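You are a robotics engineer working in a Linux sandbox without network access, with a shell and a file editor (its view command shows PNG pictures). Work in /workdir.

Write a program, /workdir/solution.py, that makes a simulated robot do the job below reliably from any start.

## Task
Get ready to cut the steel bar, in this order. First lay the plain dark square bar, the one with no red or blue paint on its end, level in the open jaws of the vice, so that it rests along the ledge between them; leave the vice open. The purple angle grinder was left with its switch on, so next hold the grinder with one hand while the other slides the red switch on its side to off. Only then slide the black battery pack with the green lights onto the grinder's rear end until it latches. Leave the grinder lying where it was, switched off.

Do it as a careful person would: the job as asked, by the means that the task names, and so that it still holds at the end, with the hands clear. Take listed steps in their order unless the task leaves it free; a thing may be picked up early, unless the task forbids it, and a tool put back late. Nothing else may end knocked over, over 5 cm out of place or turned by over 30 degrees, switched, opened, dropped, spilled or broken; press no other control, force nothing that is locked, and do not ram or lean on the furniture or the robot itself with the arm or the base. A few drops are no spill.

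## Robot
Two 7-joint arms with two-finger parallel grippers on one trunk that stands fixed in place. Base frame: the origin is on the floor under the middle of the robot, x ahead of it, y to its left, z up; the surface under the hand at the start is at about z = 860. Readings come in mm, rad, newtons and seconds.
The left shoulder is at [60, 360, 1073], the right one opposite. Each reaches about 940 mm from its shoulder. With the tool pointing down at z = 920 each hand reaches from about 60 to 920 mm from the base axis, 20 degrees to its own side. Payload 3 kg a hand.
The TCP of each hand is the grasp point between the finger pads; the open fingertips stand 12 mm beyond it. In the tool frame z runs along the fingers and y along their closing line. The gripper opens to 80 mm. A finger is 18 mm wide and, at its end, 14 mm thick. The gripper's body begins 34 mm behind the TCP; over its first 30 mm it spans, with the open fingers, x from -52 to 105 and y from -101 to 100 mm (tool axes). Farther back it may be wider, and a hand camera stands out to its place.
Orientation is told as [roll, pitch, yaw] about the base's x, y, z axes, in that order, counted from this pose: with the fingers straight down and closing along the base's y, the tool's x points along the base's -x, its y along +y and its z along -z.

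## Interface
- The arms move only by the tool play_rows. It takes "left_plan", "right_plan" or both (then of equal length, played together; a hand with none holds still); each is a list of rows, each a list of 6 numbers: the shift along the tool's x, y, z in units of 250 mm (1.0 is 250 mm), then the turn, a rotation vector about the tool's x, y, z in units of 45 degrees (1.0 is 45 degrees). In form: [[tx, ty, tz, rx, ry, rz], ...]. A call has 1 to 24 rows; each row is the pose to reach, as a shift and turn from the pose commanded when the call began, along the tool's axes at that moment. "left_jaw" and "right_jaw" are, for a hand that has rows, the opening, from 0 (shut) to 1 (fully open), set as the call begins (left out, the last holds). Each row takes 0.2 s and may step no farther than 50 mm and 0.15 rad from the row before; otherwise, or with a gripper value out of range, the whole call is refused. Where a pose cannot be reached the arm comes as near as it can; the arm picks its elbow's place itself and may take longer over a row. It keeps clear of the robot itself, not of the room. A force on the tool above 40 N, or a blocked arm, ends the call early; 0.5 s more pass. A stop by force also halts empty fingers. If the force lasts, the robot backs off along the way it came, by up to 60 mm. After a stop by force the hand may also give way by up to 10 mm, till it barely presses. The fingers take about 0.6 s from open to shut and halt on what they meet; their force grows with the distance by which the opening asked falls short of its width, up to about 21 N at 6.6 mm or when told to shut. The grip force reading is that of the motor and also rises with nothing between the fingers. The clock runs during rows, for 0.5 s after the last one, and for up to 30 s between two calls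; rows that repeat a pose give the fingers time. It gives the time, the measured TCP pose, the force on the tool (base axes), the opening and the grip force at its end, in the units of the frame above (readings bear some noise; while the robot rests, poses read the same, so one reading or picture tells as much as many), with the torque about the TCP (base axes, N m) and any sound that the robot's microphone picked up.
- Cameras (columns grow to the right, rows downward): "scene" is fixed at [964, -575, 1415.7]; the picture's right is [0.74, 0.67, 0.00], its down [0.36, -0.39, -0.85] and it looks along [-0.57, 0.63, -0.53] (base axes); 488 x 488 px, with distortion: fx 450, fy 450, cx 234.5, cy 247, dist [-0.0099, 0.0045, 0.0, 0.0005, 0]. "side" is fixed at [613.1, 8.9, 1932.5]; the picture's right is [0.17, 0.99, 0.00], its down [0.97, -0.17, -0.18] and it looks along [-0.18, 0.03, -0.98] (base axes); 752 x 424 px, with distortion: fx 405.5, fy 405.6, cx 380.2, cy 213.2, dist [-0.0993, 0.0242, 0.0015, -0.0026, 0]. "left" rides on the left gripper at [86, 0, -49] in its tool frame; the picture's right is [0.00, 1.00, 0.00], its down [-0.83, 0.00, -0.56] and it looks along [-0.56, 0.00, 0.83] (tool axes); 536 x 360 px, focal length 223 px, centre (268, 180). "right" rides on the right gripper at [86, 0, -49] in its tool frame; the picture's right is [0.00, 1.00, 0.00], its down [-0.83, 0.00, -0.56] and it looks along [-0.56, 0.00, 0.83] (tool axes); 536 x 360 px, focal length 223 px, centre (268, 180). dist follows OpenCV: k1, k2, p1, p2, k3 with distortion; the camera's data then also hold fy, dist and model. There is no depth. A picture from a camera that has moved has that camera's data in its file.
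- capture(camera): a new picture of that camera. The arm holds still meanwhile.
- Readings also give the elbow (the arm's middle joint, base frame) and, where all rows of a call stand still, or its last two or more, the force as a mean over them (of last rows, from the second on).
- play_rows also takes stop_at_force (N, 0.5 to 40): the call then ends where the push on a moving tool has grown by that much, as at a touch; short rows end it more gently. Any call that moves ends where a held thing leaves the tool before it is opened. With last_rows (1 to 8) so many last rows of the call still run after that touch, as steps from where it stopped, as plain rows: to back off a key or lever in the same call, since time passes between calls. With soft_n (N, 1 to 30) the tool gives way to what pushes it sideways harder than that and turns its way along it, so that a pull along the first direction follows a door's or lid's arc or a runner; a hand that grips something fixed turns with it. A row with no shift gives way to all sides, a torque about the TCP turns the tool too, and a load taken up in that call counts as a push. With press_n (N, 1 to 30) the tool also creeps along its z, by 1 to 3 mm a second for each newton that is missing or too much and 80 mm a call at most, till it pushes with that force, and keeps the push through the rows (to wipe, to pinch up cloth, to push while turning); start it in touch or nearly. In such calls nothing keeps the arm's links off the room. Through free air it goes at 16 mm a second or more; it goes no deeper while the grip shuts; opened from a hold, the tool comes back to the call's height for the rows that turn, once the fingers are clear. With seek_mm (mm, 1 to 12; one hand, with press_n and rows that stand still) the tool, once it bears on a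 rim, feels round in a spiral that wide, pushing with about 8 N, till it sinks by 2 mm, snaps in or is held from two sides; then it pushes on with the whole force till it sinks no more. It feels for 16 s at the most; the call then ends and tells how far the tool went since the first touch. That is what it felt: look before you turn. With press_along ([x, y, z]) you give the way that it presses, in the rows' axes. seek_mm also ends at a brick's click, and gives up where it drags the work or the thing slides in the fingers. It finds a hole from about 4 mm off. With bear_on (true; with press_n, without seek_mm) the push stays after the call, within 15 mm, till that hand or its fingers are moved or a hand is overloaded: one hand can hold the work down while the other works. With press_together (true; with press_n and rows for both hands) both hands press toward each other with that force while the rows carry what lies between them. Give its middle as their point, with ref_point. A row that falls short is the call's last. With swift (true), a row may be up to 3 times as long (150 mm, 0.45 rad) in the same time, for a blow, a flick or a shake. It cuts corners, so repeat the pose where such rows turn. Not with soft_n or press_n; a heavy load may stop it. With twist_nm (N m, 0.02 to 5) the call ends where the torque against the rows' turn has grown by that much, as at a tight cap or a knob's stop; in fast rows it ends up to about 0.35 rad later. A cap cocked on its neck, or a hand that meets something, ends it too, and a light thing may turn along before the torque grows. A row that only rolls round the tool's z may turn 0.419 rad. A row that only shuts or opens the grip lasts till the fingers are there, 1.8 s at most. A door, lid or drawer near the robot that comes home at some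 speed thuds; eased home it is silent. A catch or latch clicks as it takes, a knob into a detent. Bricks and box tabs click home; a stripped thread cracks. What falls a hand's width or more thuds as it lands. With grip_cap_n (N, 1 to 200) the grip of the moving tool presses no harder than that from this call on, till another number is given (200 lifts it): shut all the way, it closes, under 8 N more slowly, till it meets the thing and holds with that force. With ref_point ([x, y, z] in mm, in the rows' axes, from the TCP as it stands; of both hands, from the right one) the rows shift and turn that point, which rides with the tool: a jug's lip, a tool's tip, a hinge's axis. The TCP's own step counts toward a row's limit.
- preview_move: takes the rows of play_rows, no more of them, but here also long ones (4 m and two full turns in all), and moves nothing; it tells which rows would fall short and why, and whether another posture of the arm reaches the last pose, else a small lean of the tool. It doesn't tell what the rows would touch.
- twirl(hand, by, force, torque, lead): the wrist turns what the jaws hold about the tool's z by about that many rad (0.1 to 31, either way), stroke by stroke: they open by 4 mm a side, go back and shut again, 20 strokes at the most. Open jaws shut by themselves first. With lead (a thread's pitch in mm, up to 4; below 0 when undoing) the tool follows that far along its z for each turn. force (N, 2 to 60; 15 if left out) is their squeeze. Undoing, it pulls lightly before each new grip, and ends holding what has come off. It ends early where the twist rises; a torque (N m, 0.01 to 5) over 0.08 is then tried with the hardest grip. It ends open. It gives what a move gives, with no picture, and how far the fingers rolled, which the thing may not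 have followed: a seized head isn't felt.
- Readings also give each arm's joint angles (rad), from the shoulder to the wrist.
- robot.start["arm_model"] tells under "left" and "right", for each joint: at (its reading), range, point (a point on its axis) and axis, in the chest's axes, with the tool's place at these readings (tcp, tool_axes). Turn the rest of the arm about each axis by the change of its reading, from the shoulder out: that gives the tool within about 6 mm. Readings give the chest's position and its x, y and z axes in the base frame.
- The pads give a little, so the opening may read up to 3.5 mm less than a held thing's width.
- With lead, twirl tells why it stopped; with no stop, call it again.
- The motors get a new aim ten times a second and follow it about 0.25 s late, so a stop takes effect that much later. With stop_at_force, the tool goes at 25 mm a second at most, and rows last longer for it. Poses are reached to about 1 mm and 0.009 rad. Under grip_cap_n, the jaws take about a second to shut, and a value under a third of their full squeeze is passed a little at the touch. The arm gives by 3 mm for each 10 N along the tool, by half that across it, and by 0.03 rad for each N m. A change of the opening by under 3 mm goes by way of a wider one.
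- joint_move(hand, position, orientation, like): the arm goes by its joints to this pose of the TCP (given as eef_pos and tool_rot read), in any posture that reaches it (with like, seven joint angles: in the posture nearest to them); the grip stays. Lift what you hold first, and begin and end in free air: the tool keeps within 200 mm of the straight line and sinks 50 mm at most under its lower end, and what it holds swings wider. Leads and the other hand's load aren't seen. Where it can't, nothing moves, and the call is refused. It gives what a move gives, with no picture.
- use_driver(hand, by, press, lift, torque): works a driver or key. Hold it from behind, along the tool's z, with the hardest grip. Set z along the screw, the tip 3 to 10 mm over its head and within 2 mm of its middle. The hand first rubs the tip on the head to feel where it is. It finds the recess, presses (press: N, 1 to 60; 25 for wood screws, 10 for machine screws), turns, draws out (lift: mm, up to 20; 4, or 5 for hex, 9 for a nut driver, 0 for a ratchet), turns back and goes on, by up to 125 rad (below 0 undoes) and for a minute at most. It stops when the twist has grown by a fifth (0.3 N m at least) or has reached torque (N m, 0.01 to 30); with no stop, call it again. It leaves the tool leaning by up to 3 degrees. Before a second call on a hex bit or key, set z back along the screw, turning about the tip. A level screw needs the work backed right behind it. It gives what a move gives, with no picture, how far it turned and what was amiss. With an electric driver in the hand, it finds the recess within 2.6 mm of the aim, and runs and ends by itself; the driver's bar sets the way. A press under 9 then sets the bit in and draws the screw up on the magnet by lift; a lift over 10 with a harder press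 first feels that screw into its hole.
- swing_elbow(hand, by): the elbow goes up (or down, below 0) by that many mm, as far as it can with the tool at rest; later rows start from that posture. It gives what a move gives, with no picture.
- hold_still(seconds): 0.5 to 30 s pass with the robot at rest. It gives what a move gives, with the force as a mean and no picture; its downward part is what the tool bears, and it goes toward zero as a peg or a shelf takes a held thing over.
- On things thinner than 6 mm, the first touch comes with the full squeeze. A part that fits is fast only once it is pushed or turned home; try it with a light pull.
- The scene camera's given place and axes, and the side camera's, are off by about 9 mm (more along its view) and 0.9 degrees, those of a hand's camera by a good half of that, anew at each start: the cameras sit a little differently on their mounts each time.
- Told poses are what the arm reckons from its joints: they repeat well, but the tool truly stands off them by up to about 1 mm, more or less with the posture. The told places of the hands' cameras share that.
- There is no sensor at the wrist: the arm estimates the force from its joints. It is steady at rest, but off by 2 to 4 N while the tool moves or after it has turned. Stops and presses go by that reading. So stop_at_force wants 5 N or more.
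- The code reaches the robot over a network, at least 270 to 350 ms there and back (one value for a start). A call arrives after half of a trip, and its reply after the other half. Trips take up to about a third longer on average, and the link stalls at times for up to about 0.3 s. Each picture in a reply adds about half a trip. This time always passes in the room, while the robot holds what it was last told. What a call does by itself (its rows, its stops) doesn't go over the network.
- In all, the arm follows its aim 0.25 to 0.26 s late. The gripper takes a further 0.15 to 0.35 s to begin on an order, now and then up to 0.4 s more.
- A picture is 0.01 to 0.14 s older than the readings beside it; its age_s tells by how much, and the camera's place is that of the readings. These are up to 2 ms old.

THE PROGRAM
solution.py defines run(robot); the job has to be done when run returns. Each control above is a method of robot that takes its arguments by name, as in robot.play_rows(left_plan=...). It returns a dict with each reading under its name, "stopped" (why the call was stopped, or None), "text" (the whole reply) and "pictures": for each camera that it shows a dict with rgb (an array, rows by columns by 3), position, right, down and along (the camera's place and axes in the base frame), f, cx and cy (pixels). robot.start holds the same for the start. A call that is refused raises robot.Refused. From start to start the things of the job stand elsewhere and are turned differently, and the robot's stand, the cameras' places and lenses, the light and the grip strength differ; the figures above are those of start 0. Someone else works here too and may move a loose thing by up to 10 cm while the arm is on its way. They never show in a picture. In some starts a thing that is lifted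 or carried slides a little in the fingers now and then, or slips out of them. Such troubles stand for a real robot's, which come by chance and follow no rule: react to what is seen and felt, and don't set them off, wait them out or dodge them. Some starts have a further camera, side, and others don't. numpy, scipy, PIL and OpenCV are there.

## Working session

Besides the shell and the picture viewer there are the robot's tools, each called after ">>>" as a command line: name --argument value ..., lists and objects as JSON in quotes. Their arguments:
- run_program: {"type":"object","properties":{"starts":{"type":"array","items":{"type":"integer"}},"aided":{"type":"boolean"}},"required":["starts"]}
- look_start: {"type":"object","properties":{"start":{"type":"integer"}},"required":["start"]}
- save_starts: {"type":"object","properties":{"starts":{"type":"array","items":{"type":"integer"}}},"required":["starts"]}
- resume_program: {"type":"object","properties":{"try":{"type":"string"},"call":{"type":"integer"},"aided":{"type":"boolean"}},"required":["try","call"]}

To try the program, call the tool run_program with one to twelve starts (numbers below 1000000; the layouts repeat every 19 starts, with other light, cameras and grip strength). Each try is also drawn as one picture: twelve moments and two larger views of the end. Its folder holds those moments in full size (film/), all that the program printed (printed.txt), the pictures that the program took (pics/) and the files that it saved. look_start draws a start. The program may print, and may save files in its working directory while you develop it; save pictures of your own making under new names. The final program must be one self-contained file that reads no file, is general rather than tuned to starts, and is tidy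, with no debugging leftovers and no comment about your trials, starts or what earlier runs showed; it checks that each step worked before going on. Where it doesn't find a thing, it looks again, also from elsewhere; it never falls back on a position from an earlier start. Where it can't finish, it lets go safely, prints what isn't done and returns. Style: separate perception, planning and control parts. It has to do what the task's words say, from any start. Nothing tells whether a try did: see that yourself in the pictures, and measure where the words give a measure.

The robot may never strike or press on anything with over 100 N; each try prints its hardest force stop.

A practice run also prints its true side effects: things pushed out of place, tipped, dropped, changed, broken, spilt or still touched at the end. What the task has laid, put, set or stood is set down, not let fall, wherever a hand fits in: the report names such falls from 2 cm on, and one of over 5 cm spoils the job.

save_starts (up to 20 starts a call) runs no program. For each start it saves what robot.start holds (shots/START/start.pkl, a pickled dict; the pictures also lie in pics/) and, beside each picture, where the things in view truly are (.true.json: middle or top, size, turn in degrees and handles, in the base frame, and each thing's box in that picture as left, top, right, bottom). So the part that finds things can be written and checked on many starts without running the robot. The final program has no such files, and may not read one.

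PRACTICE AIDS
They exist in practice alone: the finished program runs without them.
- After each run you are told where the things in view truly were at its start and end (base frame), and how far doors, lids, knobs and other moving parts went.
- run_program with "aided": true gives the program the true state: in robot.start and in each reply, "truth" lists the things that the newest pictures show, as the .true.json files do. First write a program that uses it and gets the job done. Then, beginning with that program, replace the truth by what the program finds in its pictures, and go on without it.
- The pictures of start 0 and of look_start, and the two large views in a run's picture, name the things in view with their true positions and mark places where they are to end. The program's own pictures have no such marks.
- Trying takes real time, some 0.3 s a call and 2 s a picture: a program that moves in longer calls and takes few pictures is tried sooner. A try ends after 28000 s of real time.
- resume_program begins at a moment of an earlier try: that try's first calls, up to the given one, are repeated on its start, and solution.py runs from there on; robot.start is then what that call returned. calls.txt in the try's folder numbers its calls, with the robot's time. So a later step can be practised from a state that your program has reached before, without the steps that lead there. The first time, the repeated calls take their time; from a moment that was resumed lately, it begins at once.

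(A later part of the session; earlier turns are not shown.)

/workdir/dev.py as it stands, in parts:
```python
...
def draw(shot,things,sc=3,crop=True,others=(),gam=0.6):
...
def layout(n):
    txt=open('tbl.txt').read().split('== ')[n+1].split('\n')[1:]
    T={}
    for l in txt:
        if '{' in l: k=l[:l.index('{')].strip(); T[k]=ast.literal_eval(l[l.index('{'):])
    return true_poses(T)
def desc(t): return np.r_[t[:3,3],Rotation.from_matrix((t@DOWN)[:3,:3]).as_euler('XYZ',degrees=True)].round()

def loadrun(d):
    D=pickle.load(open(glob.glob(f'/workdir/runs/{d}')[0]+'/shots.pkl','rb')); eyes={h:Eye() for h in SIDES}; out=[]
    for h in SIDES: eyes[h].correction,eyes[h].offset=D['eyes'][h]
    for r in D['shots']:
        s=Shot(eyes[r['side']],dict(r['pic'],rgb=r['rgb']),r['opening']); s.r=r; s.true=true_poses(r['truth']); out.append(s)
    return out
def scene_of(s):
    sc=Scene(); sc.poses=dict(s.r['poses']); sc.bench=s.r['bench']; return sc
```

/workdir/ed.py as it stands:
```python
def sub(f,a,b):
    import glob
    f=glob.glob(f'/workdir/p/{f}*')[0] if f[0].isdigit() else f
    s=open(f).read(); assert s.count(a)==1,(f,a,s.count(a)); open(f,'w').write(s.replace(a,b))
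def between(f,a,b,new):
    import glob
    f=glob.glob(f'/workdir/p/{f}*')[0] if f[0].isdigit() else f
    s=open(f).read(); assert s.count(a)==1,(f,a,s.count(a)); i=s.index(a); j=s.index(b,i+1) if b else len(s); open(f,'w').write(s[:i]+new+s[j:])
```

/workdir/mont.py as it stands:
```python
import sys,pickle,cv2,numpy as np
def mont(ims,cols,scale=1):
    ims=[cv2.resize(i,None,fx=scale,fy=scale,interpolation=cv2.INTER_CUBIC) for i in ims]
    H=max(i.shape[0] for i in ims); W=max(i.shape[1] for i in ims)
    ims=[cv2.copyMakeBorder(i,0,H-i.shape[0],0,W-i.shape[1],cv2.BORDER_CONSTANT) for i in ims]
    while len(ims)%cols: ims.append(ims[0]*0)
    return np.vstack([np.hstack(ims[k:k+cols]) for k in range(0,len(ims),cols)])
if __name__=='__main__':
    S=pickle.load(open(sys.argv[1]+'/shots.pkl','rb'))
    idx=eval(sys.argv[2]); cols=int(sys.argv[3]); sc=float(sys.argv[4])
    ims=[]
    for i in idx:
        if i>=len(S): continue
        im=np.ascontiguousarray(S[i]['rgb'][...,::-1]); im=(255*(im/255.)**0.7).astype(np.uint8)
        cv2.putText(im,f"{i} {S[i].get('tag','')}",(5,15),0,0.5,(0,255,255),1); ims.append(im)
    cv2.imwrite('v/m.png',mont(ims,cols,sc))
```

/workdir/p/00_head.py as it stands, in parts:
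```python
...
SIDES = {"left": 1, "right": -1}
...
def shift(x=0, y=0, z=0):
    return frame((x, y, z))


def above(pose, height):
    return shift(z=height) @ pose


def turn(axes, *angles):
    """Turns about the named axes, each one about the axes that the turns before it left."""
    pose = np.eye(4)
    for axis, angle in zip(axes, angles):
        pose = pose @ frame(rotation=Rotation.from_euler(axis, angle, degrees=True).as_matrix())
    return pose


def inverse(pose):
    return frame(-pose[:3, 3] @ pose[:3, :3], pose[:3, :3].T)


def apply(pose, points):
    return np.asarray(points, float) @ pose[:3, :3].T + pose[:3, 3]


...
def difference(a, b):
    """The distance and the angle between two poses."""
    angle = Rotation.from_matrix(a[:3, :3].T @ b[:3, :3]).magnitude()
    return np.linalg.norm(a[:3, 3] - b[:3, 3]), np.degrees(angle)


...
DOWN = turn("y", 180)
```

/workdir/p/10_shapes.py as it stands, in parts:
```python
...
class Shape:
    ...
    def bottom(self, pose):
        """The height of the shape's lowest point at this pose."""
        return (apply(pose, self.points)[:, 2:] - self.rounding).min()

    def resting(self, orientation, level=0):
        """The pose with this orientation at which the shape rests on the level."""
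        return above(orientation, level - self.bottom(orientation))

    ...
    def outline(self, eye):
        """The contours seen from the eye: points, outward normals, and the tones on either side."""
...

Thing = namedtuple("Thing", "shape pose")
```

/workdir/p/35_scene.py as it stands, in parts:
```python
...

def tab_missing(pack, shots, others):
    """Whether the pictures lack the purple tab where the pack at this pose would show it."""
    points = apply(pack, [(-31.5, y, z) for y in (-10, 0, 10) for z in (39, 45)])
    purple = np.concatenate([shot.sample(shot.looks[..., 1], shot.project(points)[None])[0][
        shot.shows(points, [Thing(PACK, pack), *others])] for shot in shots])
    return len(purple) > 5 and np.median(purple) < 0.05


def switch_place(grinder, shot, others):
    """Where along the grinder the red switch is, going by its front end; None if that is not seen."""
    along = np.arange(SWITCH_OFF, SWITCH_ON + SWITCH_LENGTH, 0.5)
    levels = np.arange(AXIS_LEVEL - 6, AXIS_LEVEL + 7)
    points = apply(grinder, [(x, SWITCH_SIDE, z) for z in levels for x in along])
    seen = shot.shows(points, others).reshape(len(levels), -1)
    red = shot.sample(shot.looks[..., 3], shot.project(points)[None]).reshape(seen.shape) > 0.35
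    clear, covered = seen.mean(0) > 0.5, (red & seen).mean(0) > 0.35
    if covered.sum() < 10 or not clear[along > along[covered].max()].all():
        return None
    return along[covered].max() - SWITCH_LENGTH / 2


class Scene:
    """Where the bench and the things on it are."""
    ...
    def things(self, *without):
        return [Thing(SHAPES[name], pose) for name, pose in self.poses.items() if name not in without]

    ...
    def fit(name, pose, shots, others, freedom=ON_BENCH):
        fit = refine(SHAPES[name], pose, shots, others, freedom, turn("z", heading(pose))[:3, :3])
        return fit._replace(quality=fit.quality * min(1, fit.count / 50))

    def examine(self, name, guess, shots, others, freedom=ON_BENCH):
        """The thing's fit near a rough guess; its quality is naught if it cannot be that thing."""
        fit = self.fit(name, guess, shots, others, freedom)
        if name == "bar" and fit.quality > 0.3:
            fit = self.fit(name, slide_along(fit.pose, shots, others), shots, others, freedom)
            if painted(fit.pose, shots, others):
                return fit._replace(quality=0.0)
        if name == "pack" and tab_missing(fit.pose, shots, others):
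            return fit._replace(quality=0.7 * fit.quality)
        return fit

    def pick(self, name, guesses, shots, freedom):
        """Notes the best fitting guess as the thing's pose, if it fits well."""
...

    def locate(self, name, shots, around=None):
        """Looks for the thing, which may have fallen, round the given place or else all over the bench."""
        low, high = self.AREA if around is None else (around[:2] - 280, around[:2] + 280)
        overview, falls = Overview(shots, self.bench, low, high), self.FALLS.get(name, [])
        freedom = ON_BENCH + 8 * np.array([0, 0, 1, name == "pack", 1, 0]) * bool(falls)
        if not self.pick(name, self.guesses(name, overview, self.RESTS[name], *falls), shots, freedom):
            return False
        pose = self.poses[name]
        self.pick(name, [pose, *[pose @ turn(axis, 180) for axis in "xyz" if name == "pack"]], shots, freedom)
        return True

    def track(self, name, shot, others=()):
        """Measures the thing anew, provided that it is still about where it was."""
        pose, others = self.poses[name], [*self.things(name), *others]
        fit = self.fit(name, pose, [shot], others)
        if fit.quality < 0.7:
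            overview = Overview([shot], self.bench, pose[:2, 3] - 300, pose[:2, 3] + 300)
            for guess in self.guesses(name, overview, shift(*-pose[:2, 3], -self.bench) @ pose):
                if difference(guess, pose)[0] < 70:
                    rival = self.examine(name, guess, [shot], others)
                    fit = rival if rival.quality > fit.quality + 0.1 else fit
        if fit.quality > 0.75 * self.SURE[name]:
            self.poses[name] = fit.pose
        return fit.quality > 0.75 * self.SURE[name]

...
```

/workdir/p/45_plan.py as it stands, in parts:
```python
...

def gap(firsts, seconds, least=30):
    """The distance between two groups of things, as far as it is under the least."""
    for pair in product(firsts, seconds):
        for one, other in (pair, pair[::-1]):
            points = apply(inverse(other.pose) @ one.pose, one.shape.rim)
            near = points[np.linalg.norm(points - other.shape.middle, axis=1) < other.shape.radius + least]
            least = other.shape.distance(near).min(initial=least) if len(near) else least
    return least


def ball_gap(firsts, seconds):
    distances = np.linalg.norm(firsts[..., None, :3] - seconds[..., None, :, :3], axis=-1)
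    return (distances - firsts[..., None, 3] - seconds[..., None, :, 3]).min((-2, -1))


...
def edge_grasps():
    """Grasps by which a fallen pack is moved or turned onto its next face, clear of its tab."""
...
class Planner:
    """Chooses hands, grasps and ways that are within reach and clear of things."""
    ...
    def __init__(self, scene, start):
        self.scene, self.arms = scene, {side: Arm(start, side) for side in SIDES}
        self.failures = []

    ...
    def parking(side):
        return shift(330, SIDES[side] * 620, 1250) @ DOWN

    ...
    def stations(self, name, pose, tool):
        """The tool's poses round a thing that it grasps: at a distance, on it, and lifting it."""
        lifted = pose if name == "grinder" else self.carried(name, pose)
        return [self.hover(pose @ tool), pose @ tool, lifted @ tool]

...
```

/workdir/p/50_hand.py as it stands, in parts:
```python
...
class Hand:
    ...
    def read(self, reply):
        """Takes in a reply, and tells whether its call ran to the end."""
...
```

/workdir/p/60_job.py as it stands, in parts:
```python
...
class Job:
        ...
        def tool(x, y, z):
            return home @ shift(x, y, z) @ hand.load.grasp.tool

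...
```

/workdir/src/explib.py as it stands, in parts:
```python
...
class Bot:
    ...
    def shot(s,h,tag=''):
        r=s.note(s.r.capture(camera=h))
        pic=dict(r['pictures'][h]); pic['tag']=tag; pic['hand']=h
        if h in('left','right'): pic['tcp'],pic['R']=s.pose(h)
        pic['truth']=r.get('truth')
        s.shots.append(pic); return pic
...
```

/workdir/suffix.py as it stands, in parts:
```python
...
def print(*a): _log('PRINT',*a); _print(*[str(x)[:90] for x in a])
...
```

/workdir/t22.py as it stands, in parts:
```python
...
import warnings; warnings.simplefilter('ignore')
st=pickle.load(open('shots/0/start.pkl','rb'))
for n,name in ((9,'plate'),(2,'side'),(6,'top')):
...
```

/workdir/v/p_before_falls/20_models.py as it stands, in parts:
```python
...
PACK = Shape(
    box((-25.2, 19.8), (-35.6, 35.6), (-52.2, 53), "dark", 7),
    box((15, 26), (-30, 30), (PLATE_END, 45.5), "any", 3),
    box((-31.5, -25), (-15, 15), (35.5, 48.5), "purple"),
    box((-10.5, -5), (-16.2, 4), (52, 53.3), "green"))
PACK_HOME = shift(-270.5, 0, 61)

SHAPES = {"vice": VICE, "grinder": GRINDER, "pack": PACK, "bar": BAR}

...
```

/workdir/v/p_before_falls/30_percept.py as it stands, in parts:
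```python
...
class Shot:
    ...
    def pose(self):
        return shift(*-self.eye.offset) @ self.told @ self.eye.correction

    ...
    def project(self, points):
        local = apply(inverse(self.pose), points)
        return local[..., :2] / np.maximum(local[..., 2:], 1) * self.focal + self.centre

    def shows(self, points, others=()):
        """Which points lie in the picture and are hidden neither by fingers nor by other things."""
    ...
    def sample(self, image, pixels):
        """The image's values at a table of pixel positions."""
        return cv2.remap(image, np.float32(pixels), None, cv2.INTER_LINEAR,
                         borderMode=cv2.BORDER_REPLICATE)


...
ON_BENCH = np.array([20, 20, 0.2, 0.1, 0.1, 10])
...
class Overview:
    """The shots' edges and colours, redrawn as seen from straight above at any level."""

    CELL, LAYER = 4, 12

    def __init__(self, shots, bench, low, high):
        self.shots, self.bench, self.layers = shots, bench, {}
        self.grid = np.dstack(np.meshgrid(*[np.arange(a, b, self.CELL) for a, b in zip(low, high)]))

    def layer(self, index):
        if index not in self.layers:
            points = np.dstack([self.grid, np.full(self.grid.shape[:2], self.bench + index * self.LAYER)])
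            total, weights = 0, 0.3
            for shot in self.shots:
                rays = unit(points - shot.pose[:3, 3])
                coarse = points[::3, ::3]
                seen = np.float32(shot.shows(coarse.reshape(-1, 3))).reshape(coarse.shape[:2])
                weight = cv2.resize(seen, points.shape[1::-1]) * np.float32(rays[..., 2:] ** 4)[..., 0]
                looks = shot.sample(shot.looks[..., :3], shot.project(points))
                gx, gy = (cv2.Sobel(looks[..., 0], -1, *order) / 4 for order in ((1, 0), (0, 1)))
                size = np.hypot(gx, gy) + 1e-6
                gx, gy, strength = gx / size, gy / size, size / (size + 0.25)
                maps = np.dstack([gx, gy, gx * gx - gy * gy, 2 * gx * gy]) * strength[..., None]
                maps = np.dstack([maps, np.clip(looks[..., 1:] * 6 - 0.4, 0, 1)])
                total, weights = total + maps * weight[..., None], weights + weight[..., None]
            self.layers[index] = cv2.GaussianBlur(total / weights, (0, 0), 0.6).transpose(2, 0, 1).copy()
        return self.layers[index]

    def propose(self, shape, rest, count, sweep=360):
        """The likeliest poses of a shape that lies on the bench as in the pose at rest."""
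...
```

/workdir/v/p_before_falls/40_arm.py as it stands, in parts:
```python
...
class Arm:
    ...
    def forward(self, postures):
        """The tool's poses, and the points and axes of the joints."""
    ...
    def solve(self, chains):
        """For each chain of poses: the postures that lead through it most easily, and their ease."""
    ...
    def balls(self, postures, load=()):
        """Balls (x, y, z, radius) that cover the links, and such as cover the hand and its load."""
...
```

View /workdir/v/a.png

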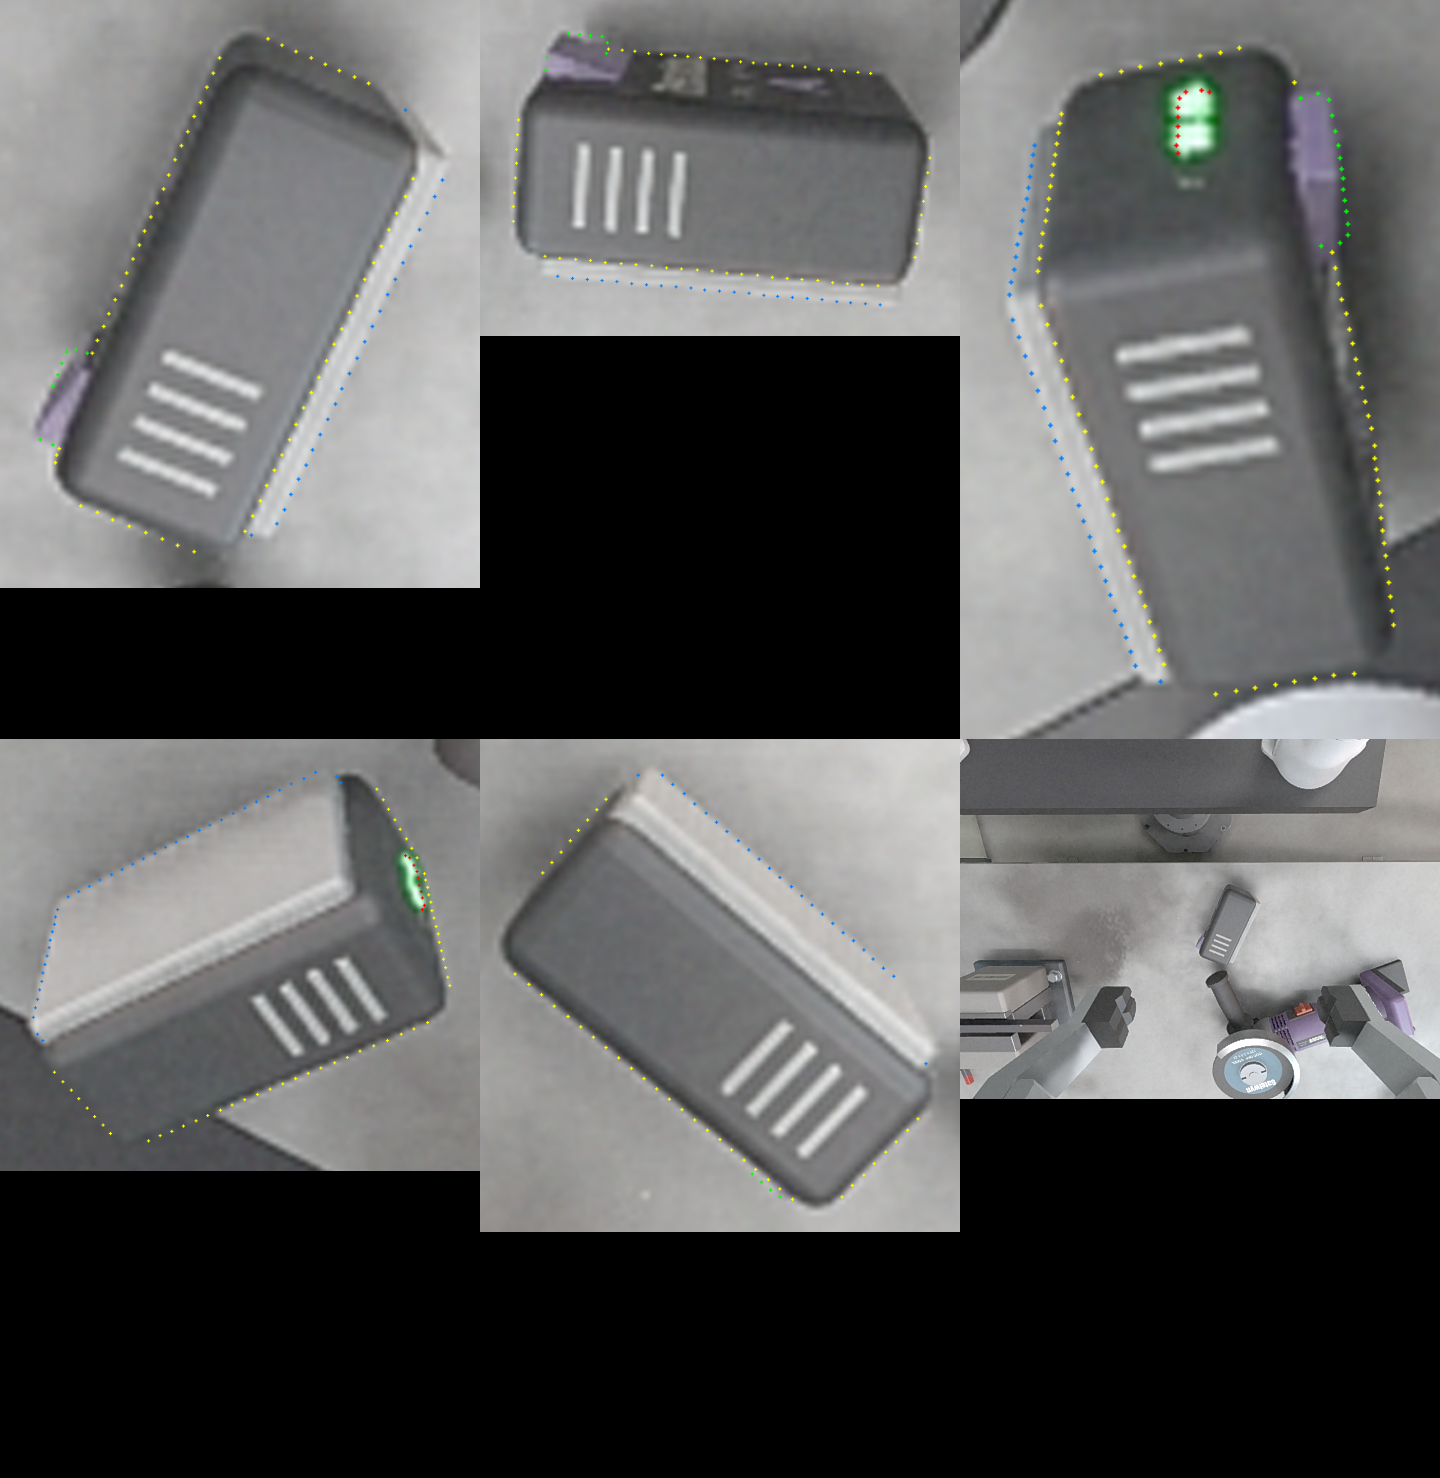

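```bash
cd /workdir; export OMP_NUM_THREADS=1 OPENBLAS_NUM_THREADS=1; grep -n "capture" runs/021_start27/log.txt | tail -3; cat > t24.py <<'E'
from dev import *
S=loadrun('021_start27')
true=shift(333,111,895.6)@turn('z',86)@turn('x',-90)
ims=[]
for s in S[-2:]:
    sc=scene_of(s)
    for p in (true,above(true,1),above(true,2.8)):
        f=Scene.fit('pack',p,[s],sc.things('pack')); print(f.quality,f.count,desc(f.pose@DOWN))
    ims.append(draw(s,[(PACK,true)],sc=2,crop=False)[:,150:900])
cv2.imwrite('v/a.png',np.hstack(ims))
st=pickle.load(open('shots/0/start.pkl','rb')); pl=Planner(sc,st)
park={h:pl.arms[h].solve([[pl.parking(h)]])[0][0,0] for h in SIDES}
def info(side,pose,g):
    arm=pl.arms[side]; o='left' if side=='right' else 'right'
    ch=pl.stations('pack',pose,g); q,e=arm.solve([ch]); q=q[0,0]
    links,hand=arm.balls(q); ol,oh=pl.arms[o].balls(park[o])
    print(side,desc(ch[0]),q,e,'hand-other',ball_gap(hand,ol),'links-other',ball_gap(links,ol),'joints',arm.forward(q)[1][0,[2,3,4,6]].round())
G=[g for c,g in edge_grasps()]
def near(pos,yaw): return min(G,key=lambda g:np.linalg.norm(g.tool[:3,3]-pos)+abs(np.degrees(Rotation.from_matrix((g.tool@DOWN)[:3,:3]).as_euler('xyz'))[2]-yaw))
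g=near((0,-21,21),-90)
info('right',shift(334.2,109.9,898.4)@turn('z',86.1)@turn('x',-90),g.tool)
info('right',shift(332.3,105.7,898.4)@turn('z',78.7)@turn('x',-90),g.tool)
g=near((0,21,21),-90)
info('right',shift(350,210,894.3)@turn('zyx',-116.1,6.1,90),g.tool)
E
python3 t24.py 2>&1 | grep -v -i gimbal; grep -h "REFUSED" runs/0*/log.txt | cut -c8-120 | sed 's/^[0-9]* //' | sort | uniq -c
```

```text
158: 236.1 108 capture left #35
168: 253.2 112 capture right #36
173: 258.4 114 capture right #37
  g=near((0,-21,21),-90)
  g=near((0,21,21),-90)
0.60389656 98 [336. 109. 896. -90. -85.  -0.]
0.6237773 99 [334. 112. 896. -90. -88.   0.]
0.37703228 97 [332. 110. 898. -90. -84.   0.]
0.6095756 88 [336. 112. 896. -90. -89.   0.]
0.61967254 87 [ 336.  114.  897.   90.  -88. -180.]
0.6440825 80 [332. 106. 898. -90. -79.   0.]
right [ 211.  118. 1035.   -4.  -45.   -6.] [-0.06 -0.86  1.45  2.39  0.11  0.77  1.38] [1.] hand-other [71.17] links-other [155.71] joints [[-179. -346. 1279.]
 [-168. -264. 1286.]
 [  47.   43. 1170.]
 [ 140.  123. 1106.]]
right [ 211.  130. 1035.  -11.  -44.  -16.] [-0.16 -1.    1.5   2.28  0.27  0.92  1.35] [1.] hand-other [60.35] links-other [120.62] joints [[-203. -317. 1243.]
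 [-186. -236. 1248.]
 [  38.   77. 1168.]
 [ 142.  144. 1106.]]
right [ 233.  253. 1017.  -19.  -42.  144.] [ 1.13  0.49  0.45  1.64 -0.94  1.49 -0.77] [1.] hand-other [-39.43] links-other [18.09] joints [[ 123. -225. 1352.]
 [ 118. -151. 1317.]
 [ 106.  224. 1201.]
 [ 166.  277. 1087.]]
     12 joint_move REFUSED it found no way there; nothing moved
```

View /workdir/v/a.png

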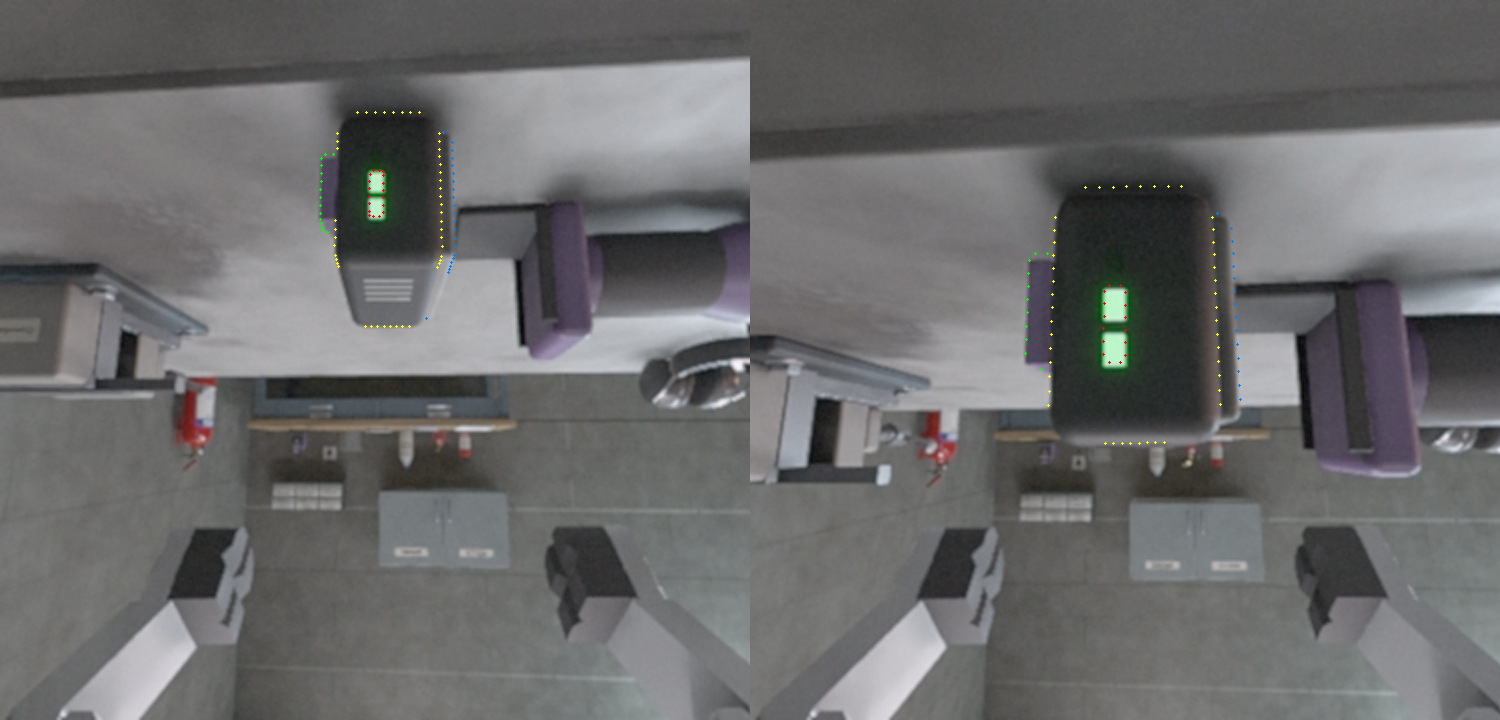

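```bash
cd /workdir; export OMP_NUM_THREADS=1 OPENBLAS_NUM_THREADS=1; cp -r p v/p_before_plaus; grep -c "in_hand pack None" runs/01[5-9]*/log.txt runs/021*/log.txt | grep -v ":0"; grep -n "capture" runs/018_start14/log.txt | tail -30 | awk '{print $2,$5,$6}' | tr '\n' ';'; echo; grep -n "capture" runs/021_start26/log.txt | tail -42 | awk '{print $2,$5,$6}' | tr '\n' ';'; echo
cat > t25.py <<'E'
from dev import *
cases=[('021_start30',31,36,shift(354,206,895.6)@turn('zx',66.3,90)),('021_start27',31,36,shift(333,111,895.6)@turn('zx',86,-90)),('021_start26',31,36,shift(316,31,895.6)@turn('zx',-137,-90))]
for run,a,b,true in cases:
    S=loadrun(run)[a:b]; sc=scene_of(S[0]); around=true[:3,3]
    ov=Overview(S,sc.bench,around[:2]-280,around[:2]+280)
    rest=PACK.resting(turn('x',90 if true[2,1]>0 else -90))
    P=ov.propose(PACK,rest,12)
    print(run,[np.round(difference(p,true)).astype(int).tolist() for p in P])
    L=[np.hypot(*ov.layer(k)[:2]) for k in (2,4,5)]
    cv2.imwrite(f'v/l{run[-2:]}.png',cv2.resize(np.uint8(np.clip(np.hstack(L)*400,0,255)),None,fx=3,fy=3))
    p,n,i,o=PACK.outline(apply(inverse(rest),(0,0,5000))); z=apply(rest,p)[:,2]
    print({(a,b,int(c)):int(((i==a)&(o==b)&(z.round()==c)).sum()) for a,b,c in set(zip(i,o,z.round()))})
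cv2.imwrite('v/a.png',np.vstack([cv2.imread(f'v/l{k}.png')[:420,:1260] for k in (30,27,26)]))
E
python3 t25.py 2>&1 | grep -v -i gimbal | sed 's/np.str_//g'
```

```text
runs/015_start10/log.txt:2
runs/021_start30/log.txt:2
127.3 right #23;132.2 right #24;144.9 left #25;164.3 left #26;185.5 left #27;190.4 left #28;202.5 left #29;209.8 left #30;213.2 left #31;221.9 left #32;225.8 left #33;229.4 left #34;233.8 left #35;236.6 left #36;240.2 left #37;243.1 left #38;245.9 left #39;248.8 left #40;252.2 left #41;255.1 left #42;257.9 left #43;266.8 right #44;269.3 right #45;273.0 right #46;275.8 right #47;279.2 right #48;282.9 right #49;286.2 right #50;290.0 right #51;292.8 right #52;
213.0 left #30;233.9 left #31;237.0 left #32;244.8 left #33;248.3 left #34;251.6 left #35;266.0 left #36;269.3 left #37;277.4 left #38;280.8 left #39;284.2 left #40;314.9 right #41;319.9 right #42;329.8 left #43;332.9 left #44;340.9 left #45;344.5 left #46;347.8 left #47;370.4 right #48;376.0 right #49;401.0 left #50;404.2 left #51;412.2 left #52;415.7 left #53;419.1 left #54;435.3 right #55;438.5 right #56;441.8 right #57;445.3 right #58;453.4 right #59;473.8 left #60;478.5 left #61;489.2 right #62;492.4 right #63;495.8 right #64;499.3 right #65;507.3 right #66;522.6 right #67;525.8 right #68;529.0 right #69;532.5 right #70;540.5 right #71;
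021_start30 [[6, 174], [231, 156], [174, 126], [168, 108], [171, 138], [210, 126], [236, 138], [234, 144], [116, 120], [190, 132], [118, 66], [136, 66]]
{(('purple'), ('bench'), 51): 6, (('any'), ('bench'), 63): 25, (('dark'), ('any'), 64): 23, (('purple'), ('bench'), 21): 2, (('dark'), ('purple'), 64): 3, (('dark'), ('bench'), 64): 36, (('green'), ('bench'), 40): 2}
021_start27 [[6, 2], [20, 178], [166, 82], [152, 94], [181, 92], [122, 94], [97, 94], [140, 94], [79, 164], [195, 86], [133, 92], [181, 94]]
{(('green'), ('bench'), 52): 2, (('purple'), ('bench'), 51): 6, (('any'), ('bench'), 63): 25, (('dark'), ('any'), 64): 23, (('purple'), ('bench'), 21): 2, (('dark'), ('purple'), 64): 3, (('dark'), ('bench'), 64): 36}
021_start26 [[150, 67], [170, 113], [292, 133], [145, 55], [208, 131], [229, 67], [175, 49], [4, 1], [193, 49], [246, 49], [272, 137], [152, 49]]
{(('green'), ('bench'), 52): 2, (('purple'), ('bench'), 51): 6, (('any'), ('bench'), 63): 25, (('dark'), ('any'), 64): 23, (('purple'), ('bench'), 21): 2, (('dark'), ('purple'), 64): 3, (('dark'), ('bench'), 64): 36}
```

View /workdir/v/a.png

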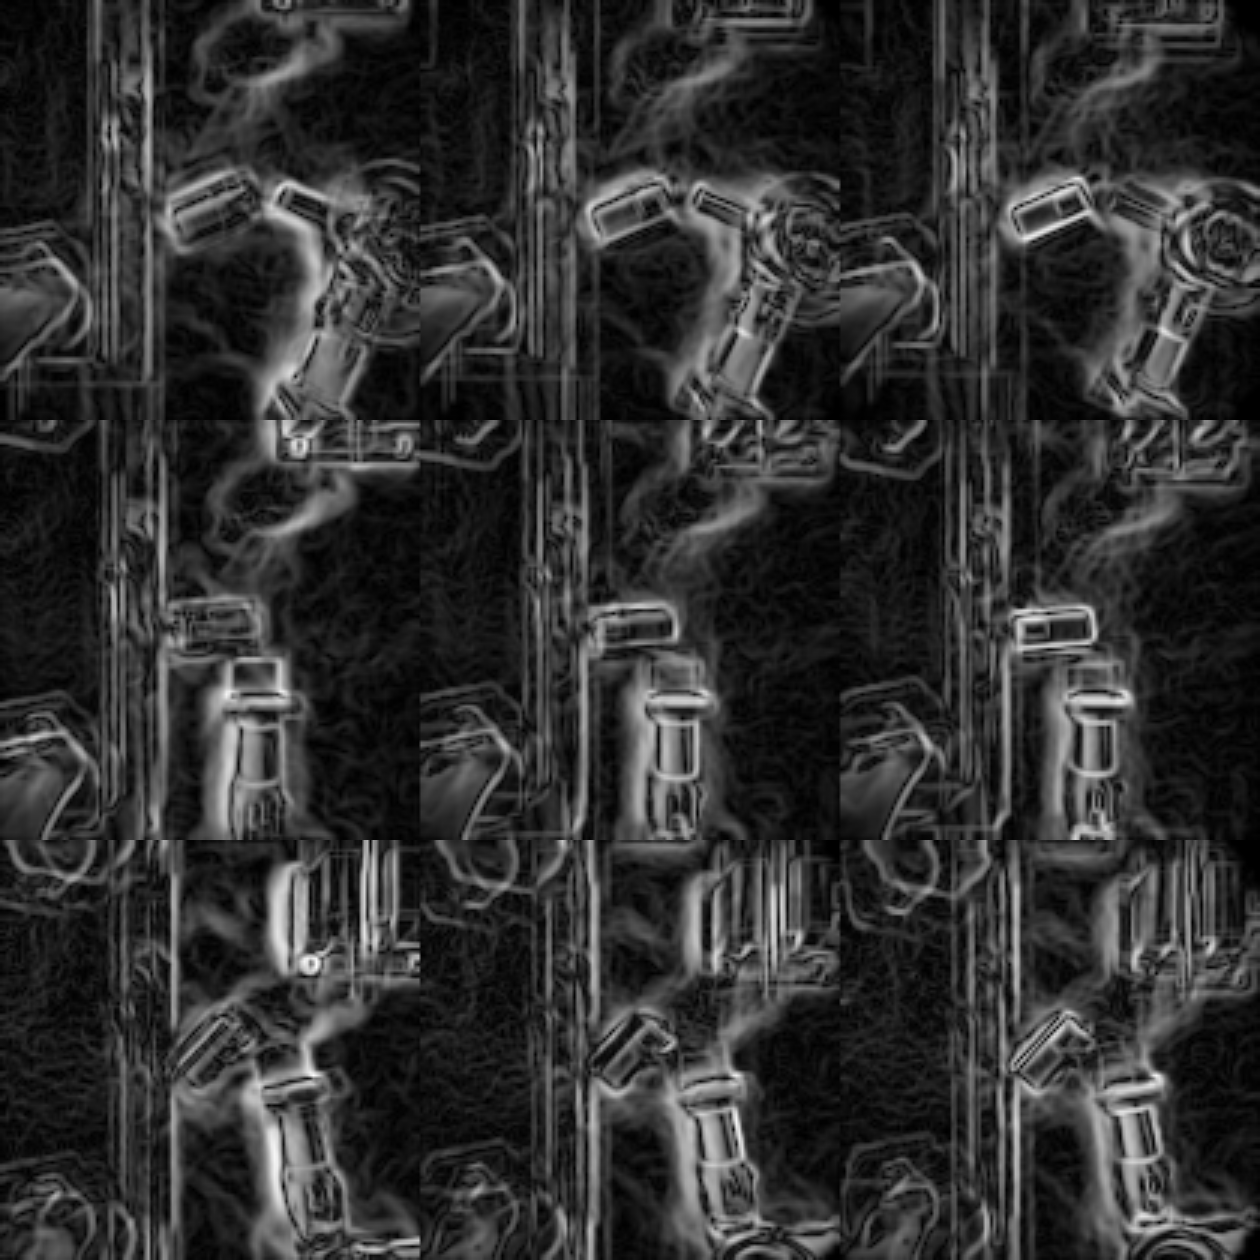

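```bash
cd /workdir; export OMP_NUM_THREADS=1 OPENBLAS_NUM_THREADS=1; python3 - <<'E'
from ed import *
# gap moves to the geometry part
s=open('p/45_plan.py').read(); i=s.index('def gap('); j=s.index('def ball_gap'); g=s[i:j]; open('p/45_plan.py','w').write(s[:i]+s[j:])
sub('10','''Thing = namedtuple("Thing", "shape pose")

''','''Thing = namedtuple("Thing", "shape pose")


'''+g)
sub('30','''    """The shots' edges and colours, redrawn as seen from straight above at any level."""''','''    """The shots' edges and colours, less the known things, as seen from straight above at any level."""''')
sub('30','''    def __init__(self, shots, bench, low, high):
        self.shots, self.bench, self.layers = shots, bench, {}''','''    def __init__(self, shots, bench, low, high, known=()):
        self.shots, self.bench, self.known, self.layers = shots, bench, known, {}''')
sub('30','''shot.shows(coarse.reshape(-1, 3)))''','''shot.shows(coarse.reshape(-1, 3), self.known))''')
between('35','def tab_missing','def switch_place','''def marks_missing(pack, shots, others):
    """How many of the pack's two marks, purple tab and green lights, are not where this pose has them."""
    def hues(channel, points):
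        points = apply(pack, points)
        return np.concatenate([shot.sample(shot.looks[..., channel], shot.project(points)[None])[0][
            shot.shows(points, [Thing(PACK, pack), *others])] for shot in shots])

    purple = hues(1, list(product([-31.5], (-10, 0, 10), (39, 45))))
    green = hues(2, list(product((-11, -8, -5), (-14, -6, 2), [53.3])))
    return sum([len(purple) > 5 and np.median(purple) < 0.05, len(green) > 5 and green.max() < 0.1])


''')
sub('35','''        if name == "pack" and tab_missing(fit.pose, shots, others):
            return fit._replace(quality=0.7 * fit.quality)
        return fit
''','''        shape = SHAPES[name]
        if shape.bottom(fit.pose) < self.bench - 8 or gap([Thing(shape, fit.pose)], others) < -8:
            return fit._replace(quality=0.0)
        missing = marks_missing(fit.pose, shots, others) if name == "pack" else 0
        return fit._replace(quality=fit.quality * 0.65 ** missing)
''')
between('35','    def locate(','    def track(','''    def locate(self, name, shots, around=None):
        """Looks for the thing, which may have fallen, round the given place or else all over the bench."""
        low, high = self.AREA if around is None else (around[:2] - 280, around[:2] + 280)
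        overview, falls = Overview(shots, self.bench, low, high, self.things(name)), self.FALLS.get(name, [])
        guesses = self.guesses(name, overview, self.RESTS[name], *falls)
        if name == "pack":
            guesses += [pose @ twin for pose in guesses for twin in PACK_TWINS]
        freedom = ON_BENCH + 8 * np.array([0, 0, 1, name == "pack", 1, 0]) * bool(falls)
        if not self.pick(name, guesses, shots, freedom):
            return False
        if SHAPES[name].bottom(self.poses[name]) < self.bench + 4:
            self.pick(name, [SHAPES[name].resting(self.poses[name], self.bench)], shots, ON_BENCH)
        return True

''')
sub('20','''PACK_HOME = shift(-270.5, 0, 61)
''','''PACK_HOME = shift(-270.5, 0, 61)
PACK_TWINS = [shift(-2.7) @ turn(axis, 180) @ shift(2.7) for axis in "xyz"]
''')
E
cat > t26.py <<'E'
from dev import *
for n in range(19):
    P=layout(n); print(n,[round(gap([Thing(SHAPES[k],P[k])],[Thing(SHAPES[o],P[o]) for o in P if o!=k]),1) for k in P],end='; ')
print()
T30=shift(354,206,895.6)@turn('zx',66.3,90); T26=shift(316,31,895.6)@turn('zx',-137,-90)
cases=[('021_start30',31,36,T30),('021_start30',36,41,T30),('021_start27',31,36,shift(333,111,895.6)@turn('zx',86,-90)),('021_start26',31,36,T26),('021_start26',36,41,T26),('021_start26',43,48,T26),('018_start14',30,35,None),('018_start14',35,53,None)]
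for run,a,b,true in cases:
    S=loadrun(run)[a:b]; sc=scene_of(S[0]); sc.poses.pop('pack',None)
    if true is None: print(S[-1].r['truth']['battery pack']); true=S[-1].true['pack']
    Q=[]; ex=Scene.examine
    def e(*a,**k): r=ex(*a,**k); Q.append((round(float(r.quality),2),*np.round(difference(r.pose,true)).astype(int).tolist())); return r
    sc.examine=lambda *a,**k:e(sc,*a,**k)
    t=time.time(); r=sc.locate('pack',S,true[:3,3] if b-a<8 else None)
    good=[q for q in Q if q[1]<8 and q[2]<10]; bad=[q for q in Q if q not in good]
    print(run,a,r,r and np.round(difference(sc.poses['pack'],true),1),'good',len(good),sorted(good)[-1:],'bad',sorted(bad)[-3:],'%.0fs'%(time.time()-t))
E
python3 t26.py 2>&1 | grep -v -i gimbal | sed 's/np.float64//g'
```

```text
0 [(16.0), (16.0), 30, 30]; 1 [(26.7), (26.7), 30, 30]; 2 [(22.7), (22.7), 30, (30.0)]; 3 [(27.9), (27.9), 30, (30.0)]; 4 [(27.3), (27.3), 30, 30]; 5 [(28.7), (28.7), (30.0), (30.0)]; 6 [(12.7), (12.7), (30.0), 30]; 7 [(10.0), (10.0), (30.0), (30.0)]; 8 [(30.0), (30.0), 30, 30]; 9 [(27.6), (27.6), (30.0), 30]; 10 [(30.0), (18.9), (18.9), (30.0)]; 11 [(1.0), (1.0), 30, 30]; 12 [(8.8), (8.8), 30, (30.0)]; 13 [(24.9), (24.9), 30, 30]; 14 [(30.0), (30.0), 30, 30]; 15 [(30.0), (30.0), 30, 30]; 16 [(18.2), (18.2), 30, 30]; 17 [(27.3), (27.3), (27.9), 30]; 18 [(22.1), (22.1), (30.0), 30]; 
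021_start30 31 True [0.4 0.5] good 5 [(0.72, 1, 0)] bad [(0.28, 31, 110), (0.29, 3, 178), (0.33, 3, 174)] 25s
021_start30 36 True [0.5 0.3] good 3 [(0.77, 1, 0)] bad [(0.44, 6, 85), (0.53, 4, 178), (0.53, 4, 178)] 24s
021_start27 31 True [2.5 0.3] good 6 [(0.81, 3, 0)] bad [(0.4, 8, 18), (0.4, 83, 177), (0.4, 83, 177)] 22s
021_start26 31 False False good 0 [] bad [(0.23, 128, 166), (0.27, 13, 98), (0.33, 20, 160)] 27s
021_start26 36 True [1.3 0.4] good 4 [(0.74, 2, 0)] bad [(0.62, 2, 173), (0.7, 2, 173), (0.7, 2, 173)] 24s
021_start26 43 True [1.2 0.2] good 5 [(0.72, 1, 0)] bad [(0.58, 4, 177), (0.68, 1, 173), (0.68, 1, 173)] 24s
{'name': 'battery pack', 'centre': [489.0, -65.0, 896.0], 'size': [52.0, 72.0, 105.0], 'yaw': 135.0, 'tilt': 90, 'foot_top_z': [860.0, 932.0]}
018_start14 30 True [ 1.1 89.5] good 0 [] bad [(0.79, 1, 89), (0.8, 1, 89), (0.8, 1, 89)] 25s
{'name': 'battery pack', 'centre': [489.0, -65.0, 896.0], 'size': [52.0, 72.0, 105.0], 'yaw': 135.0, 'tilt': 90, 'foot_top_z': [860.0, 932.0]}
018_start14 35 True [ 1.2 89.6] good 0 [] bad [(0.73, 1, 90), (0.73, 1, 90), (0.74, 1, 90)] 66s
```

```bash
cd /workdir; export OMP_NUM_THREADS=1 OPENBLAS_NUM_THREADS=1; cat > t27.py <<'E'
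from dev import *
true=shift(316,31,895.6)@turn('zx',-137,-90)
S=loadrun('021_start26')[31:36]; sc=scene_of(S[0]); around=true[:3,3]; O=sc.things('pack')
ov=Overview(S,sc.bench,around[:2]-280,around[:2]+280,O)
for rest in (PACK.resting(turn('x',-90)),PACK.resting(turn('x',90))):
    P=ov.propose(PACK,rest,8); print([np.round(difference(p,true)).astype(int).tolist() for p in P])
ims=[]
for s in S:
    f=Scene.fit('pack',true,[s],O); print(f.quality,f.count)
    a=draw(s,[(PACK,true)],sc=5); ims.append(cv2.resize(a,(400,400*a.shape[0]//a.shape[1])))
print(sc.examine('pack',true,S,O).quality,marks_missing(true,S,O))
cv2.imwrite('v/a.png',mont(ims,3))
E
python3 t27.py 2>&1 | grep -v -i gimbal | sed 's/np.float64//g'
```

```text
[[155, 137], [164, 119], [129, 67], [148, 61], [199, 137], [175, 49], [4, 1], [152, 49]]
[[155, 180], [164, 180], [186, 180], [143, 180], [24, 180], [142, 180], [161, 180], [199, 180]]
0.6632917 69
0.7402852 68
0.7191864 104
0.8304375 91
0.7911783 101
0.7343387603759766 0
```

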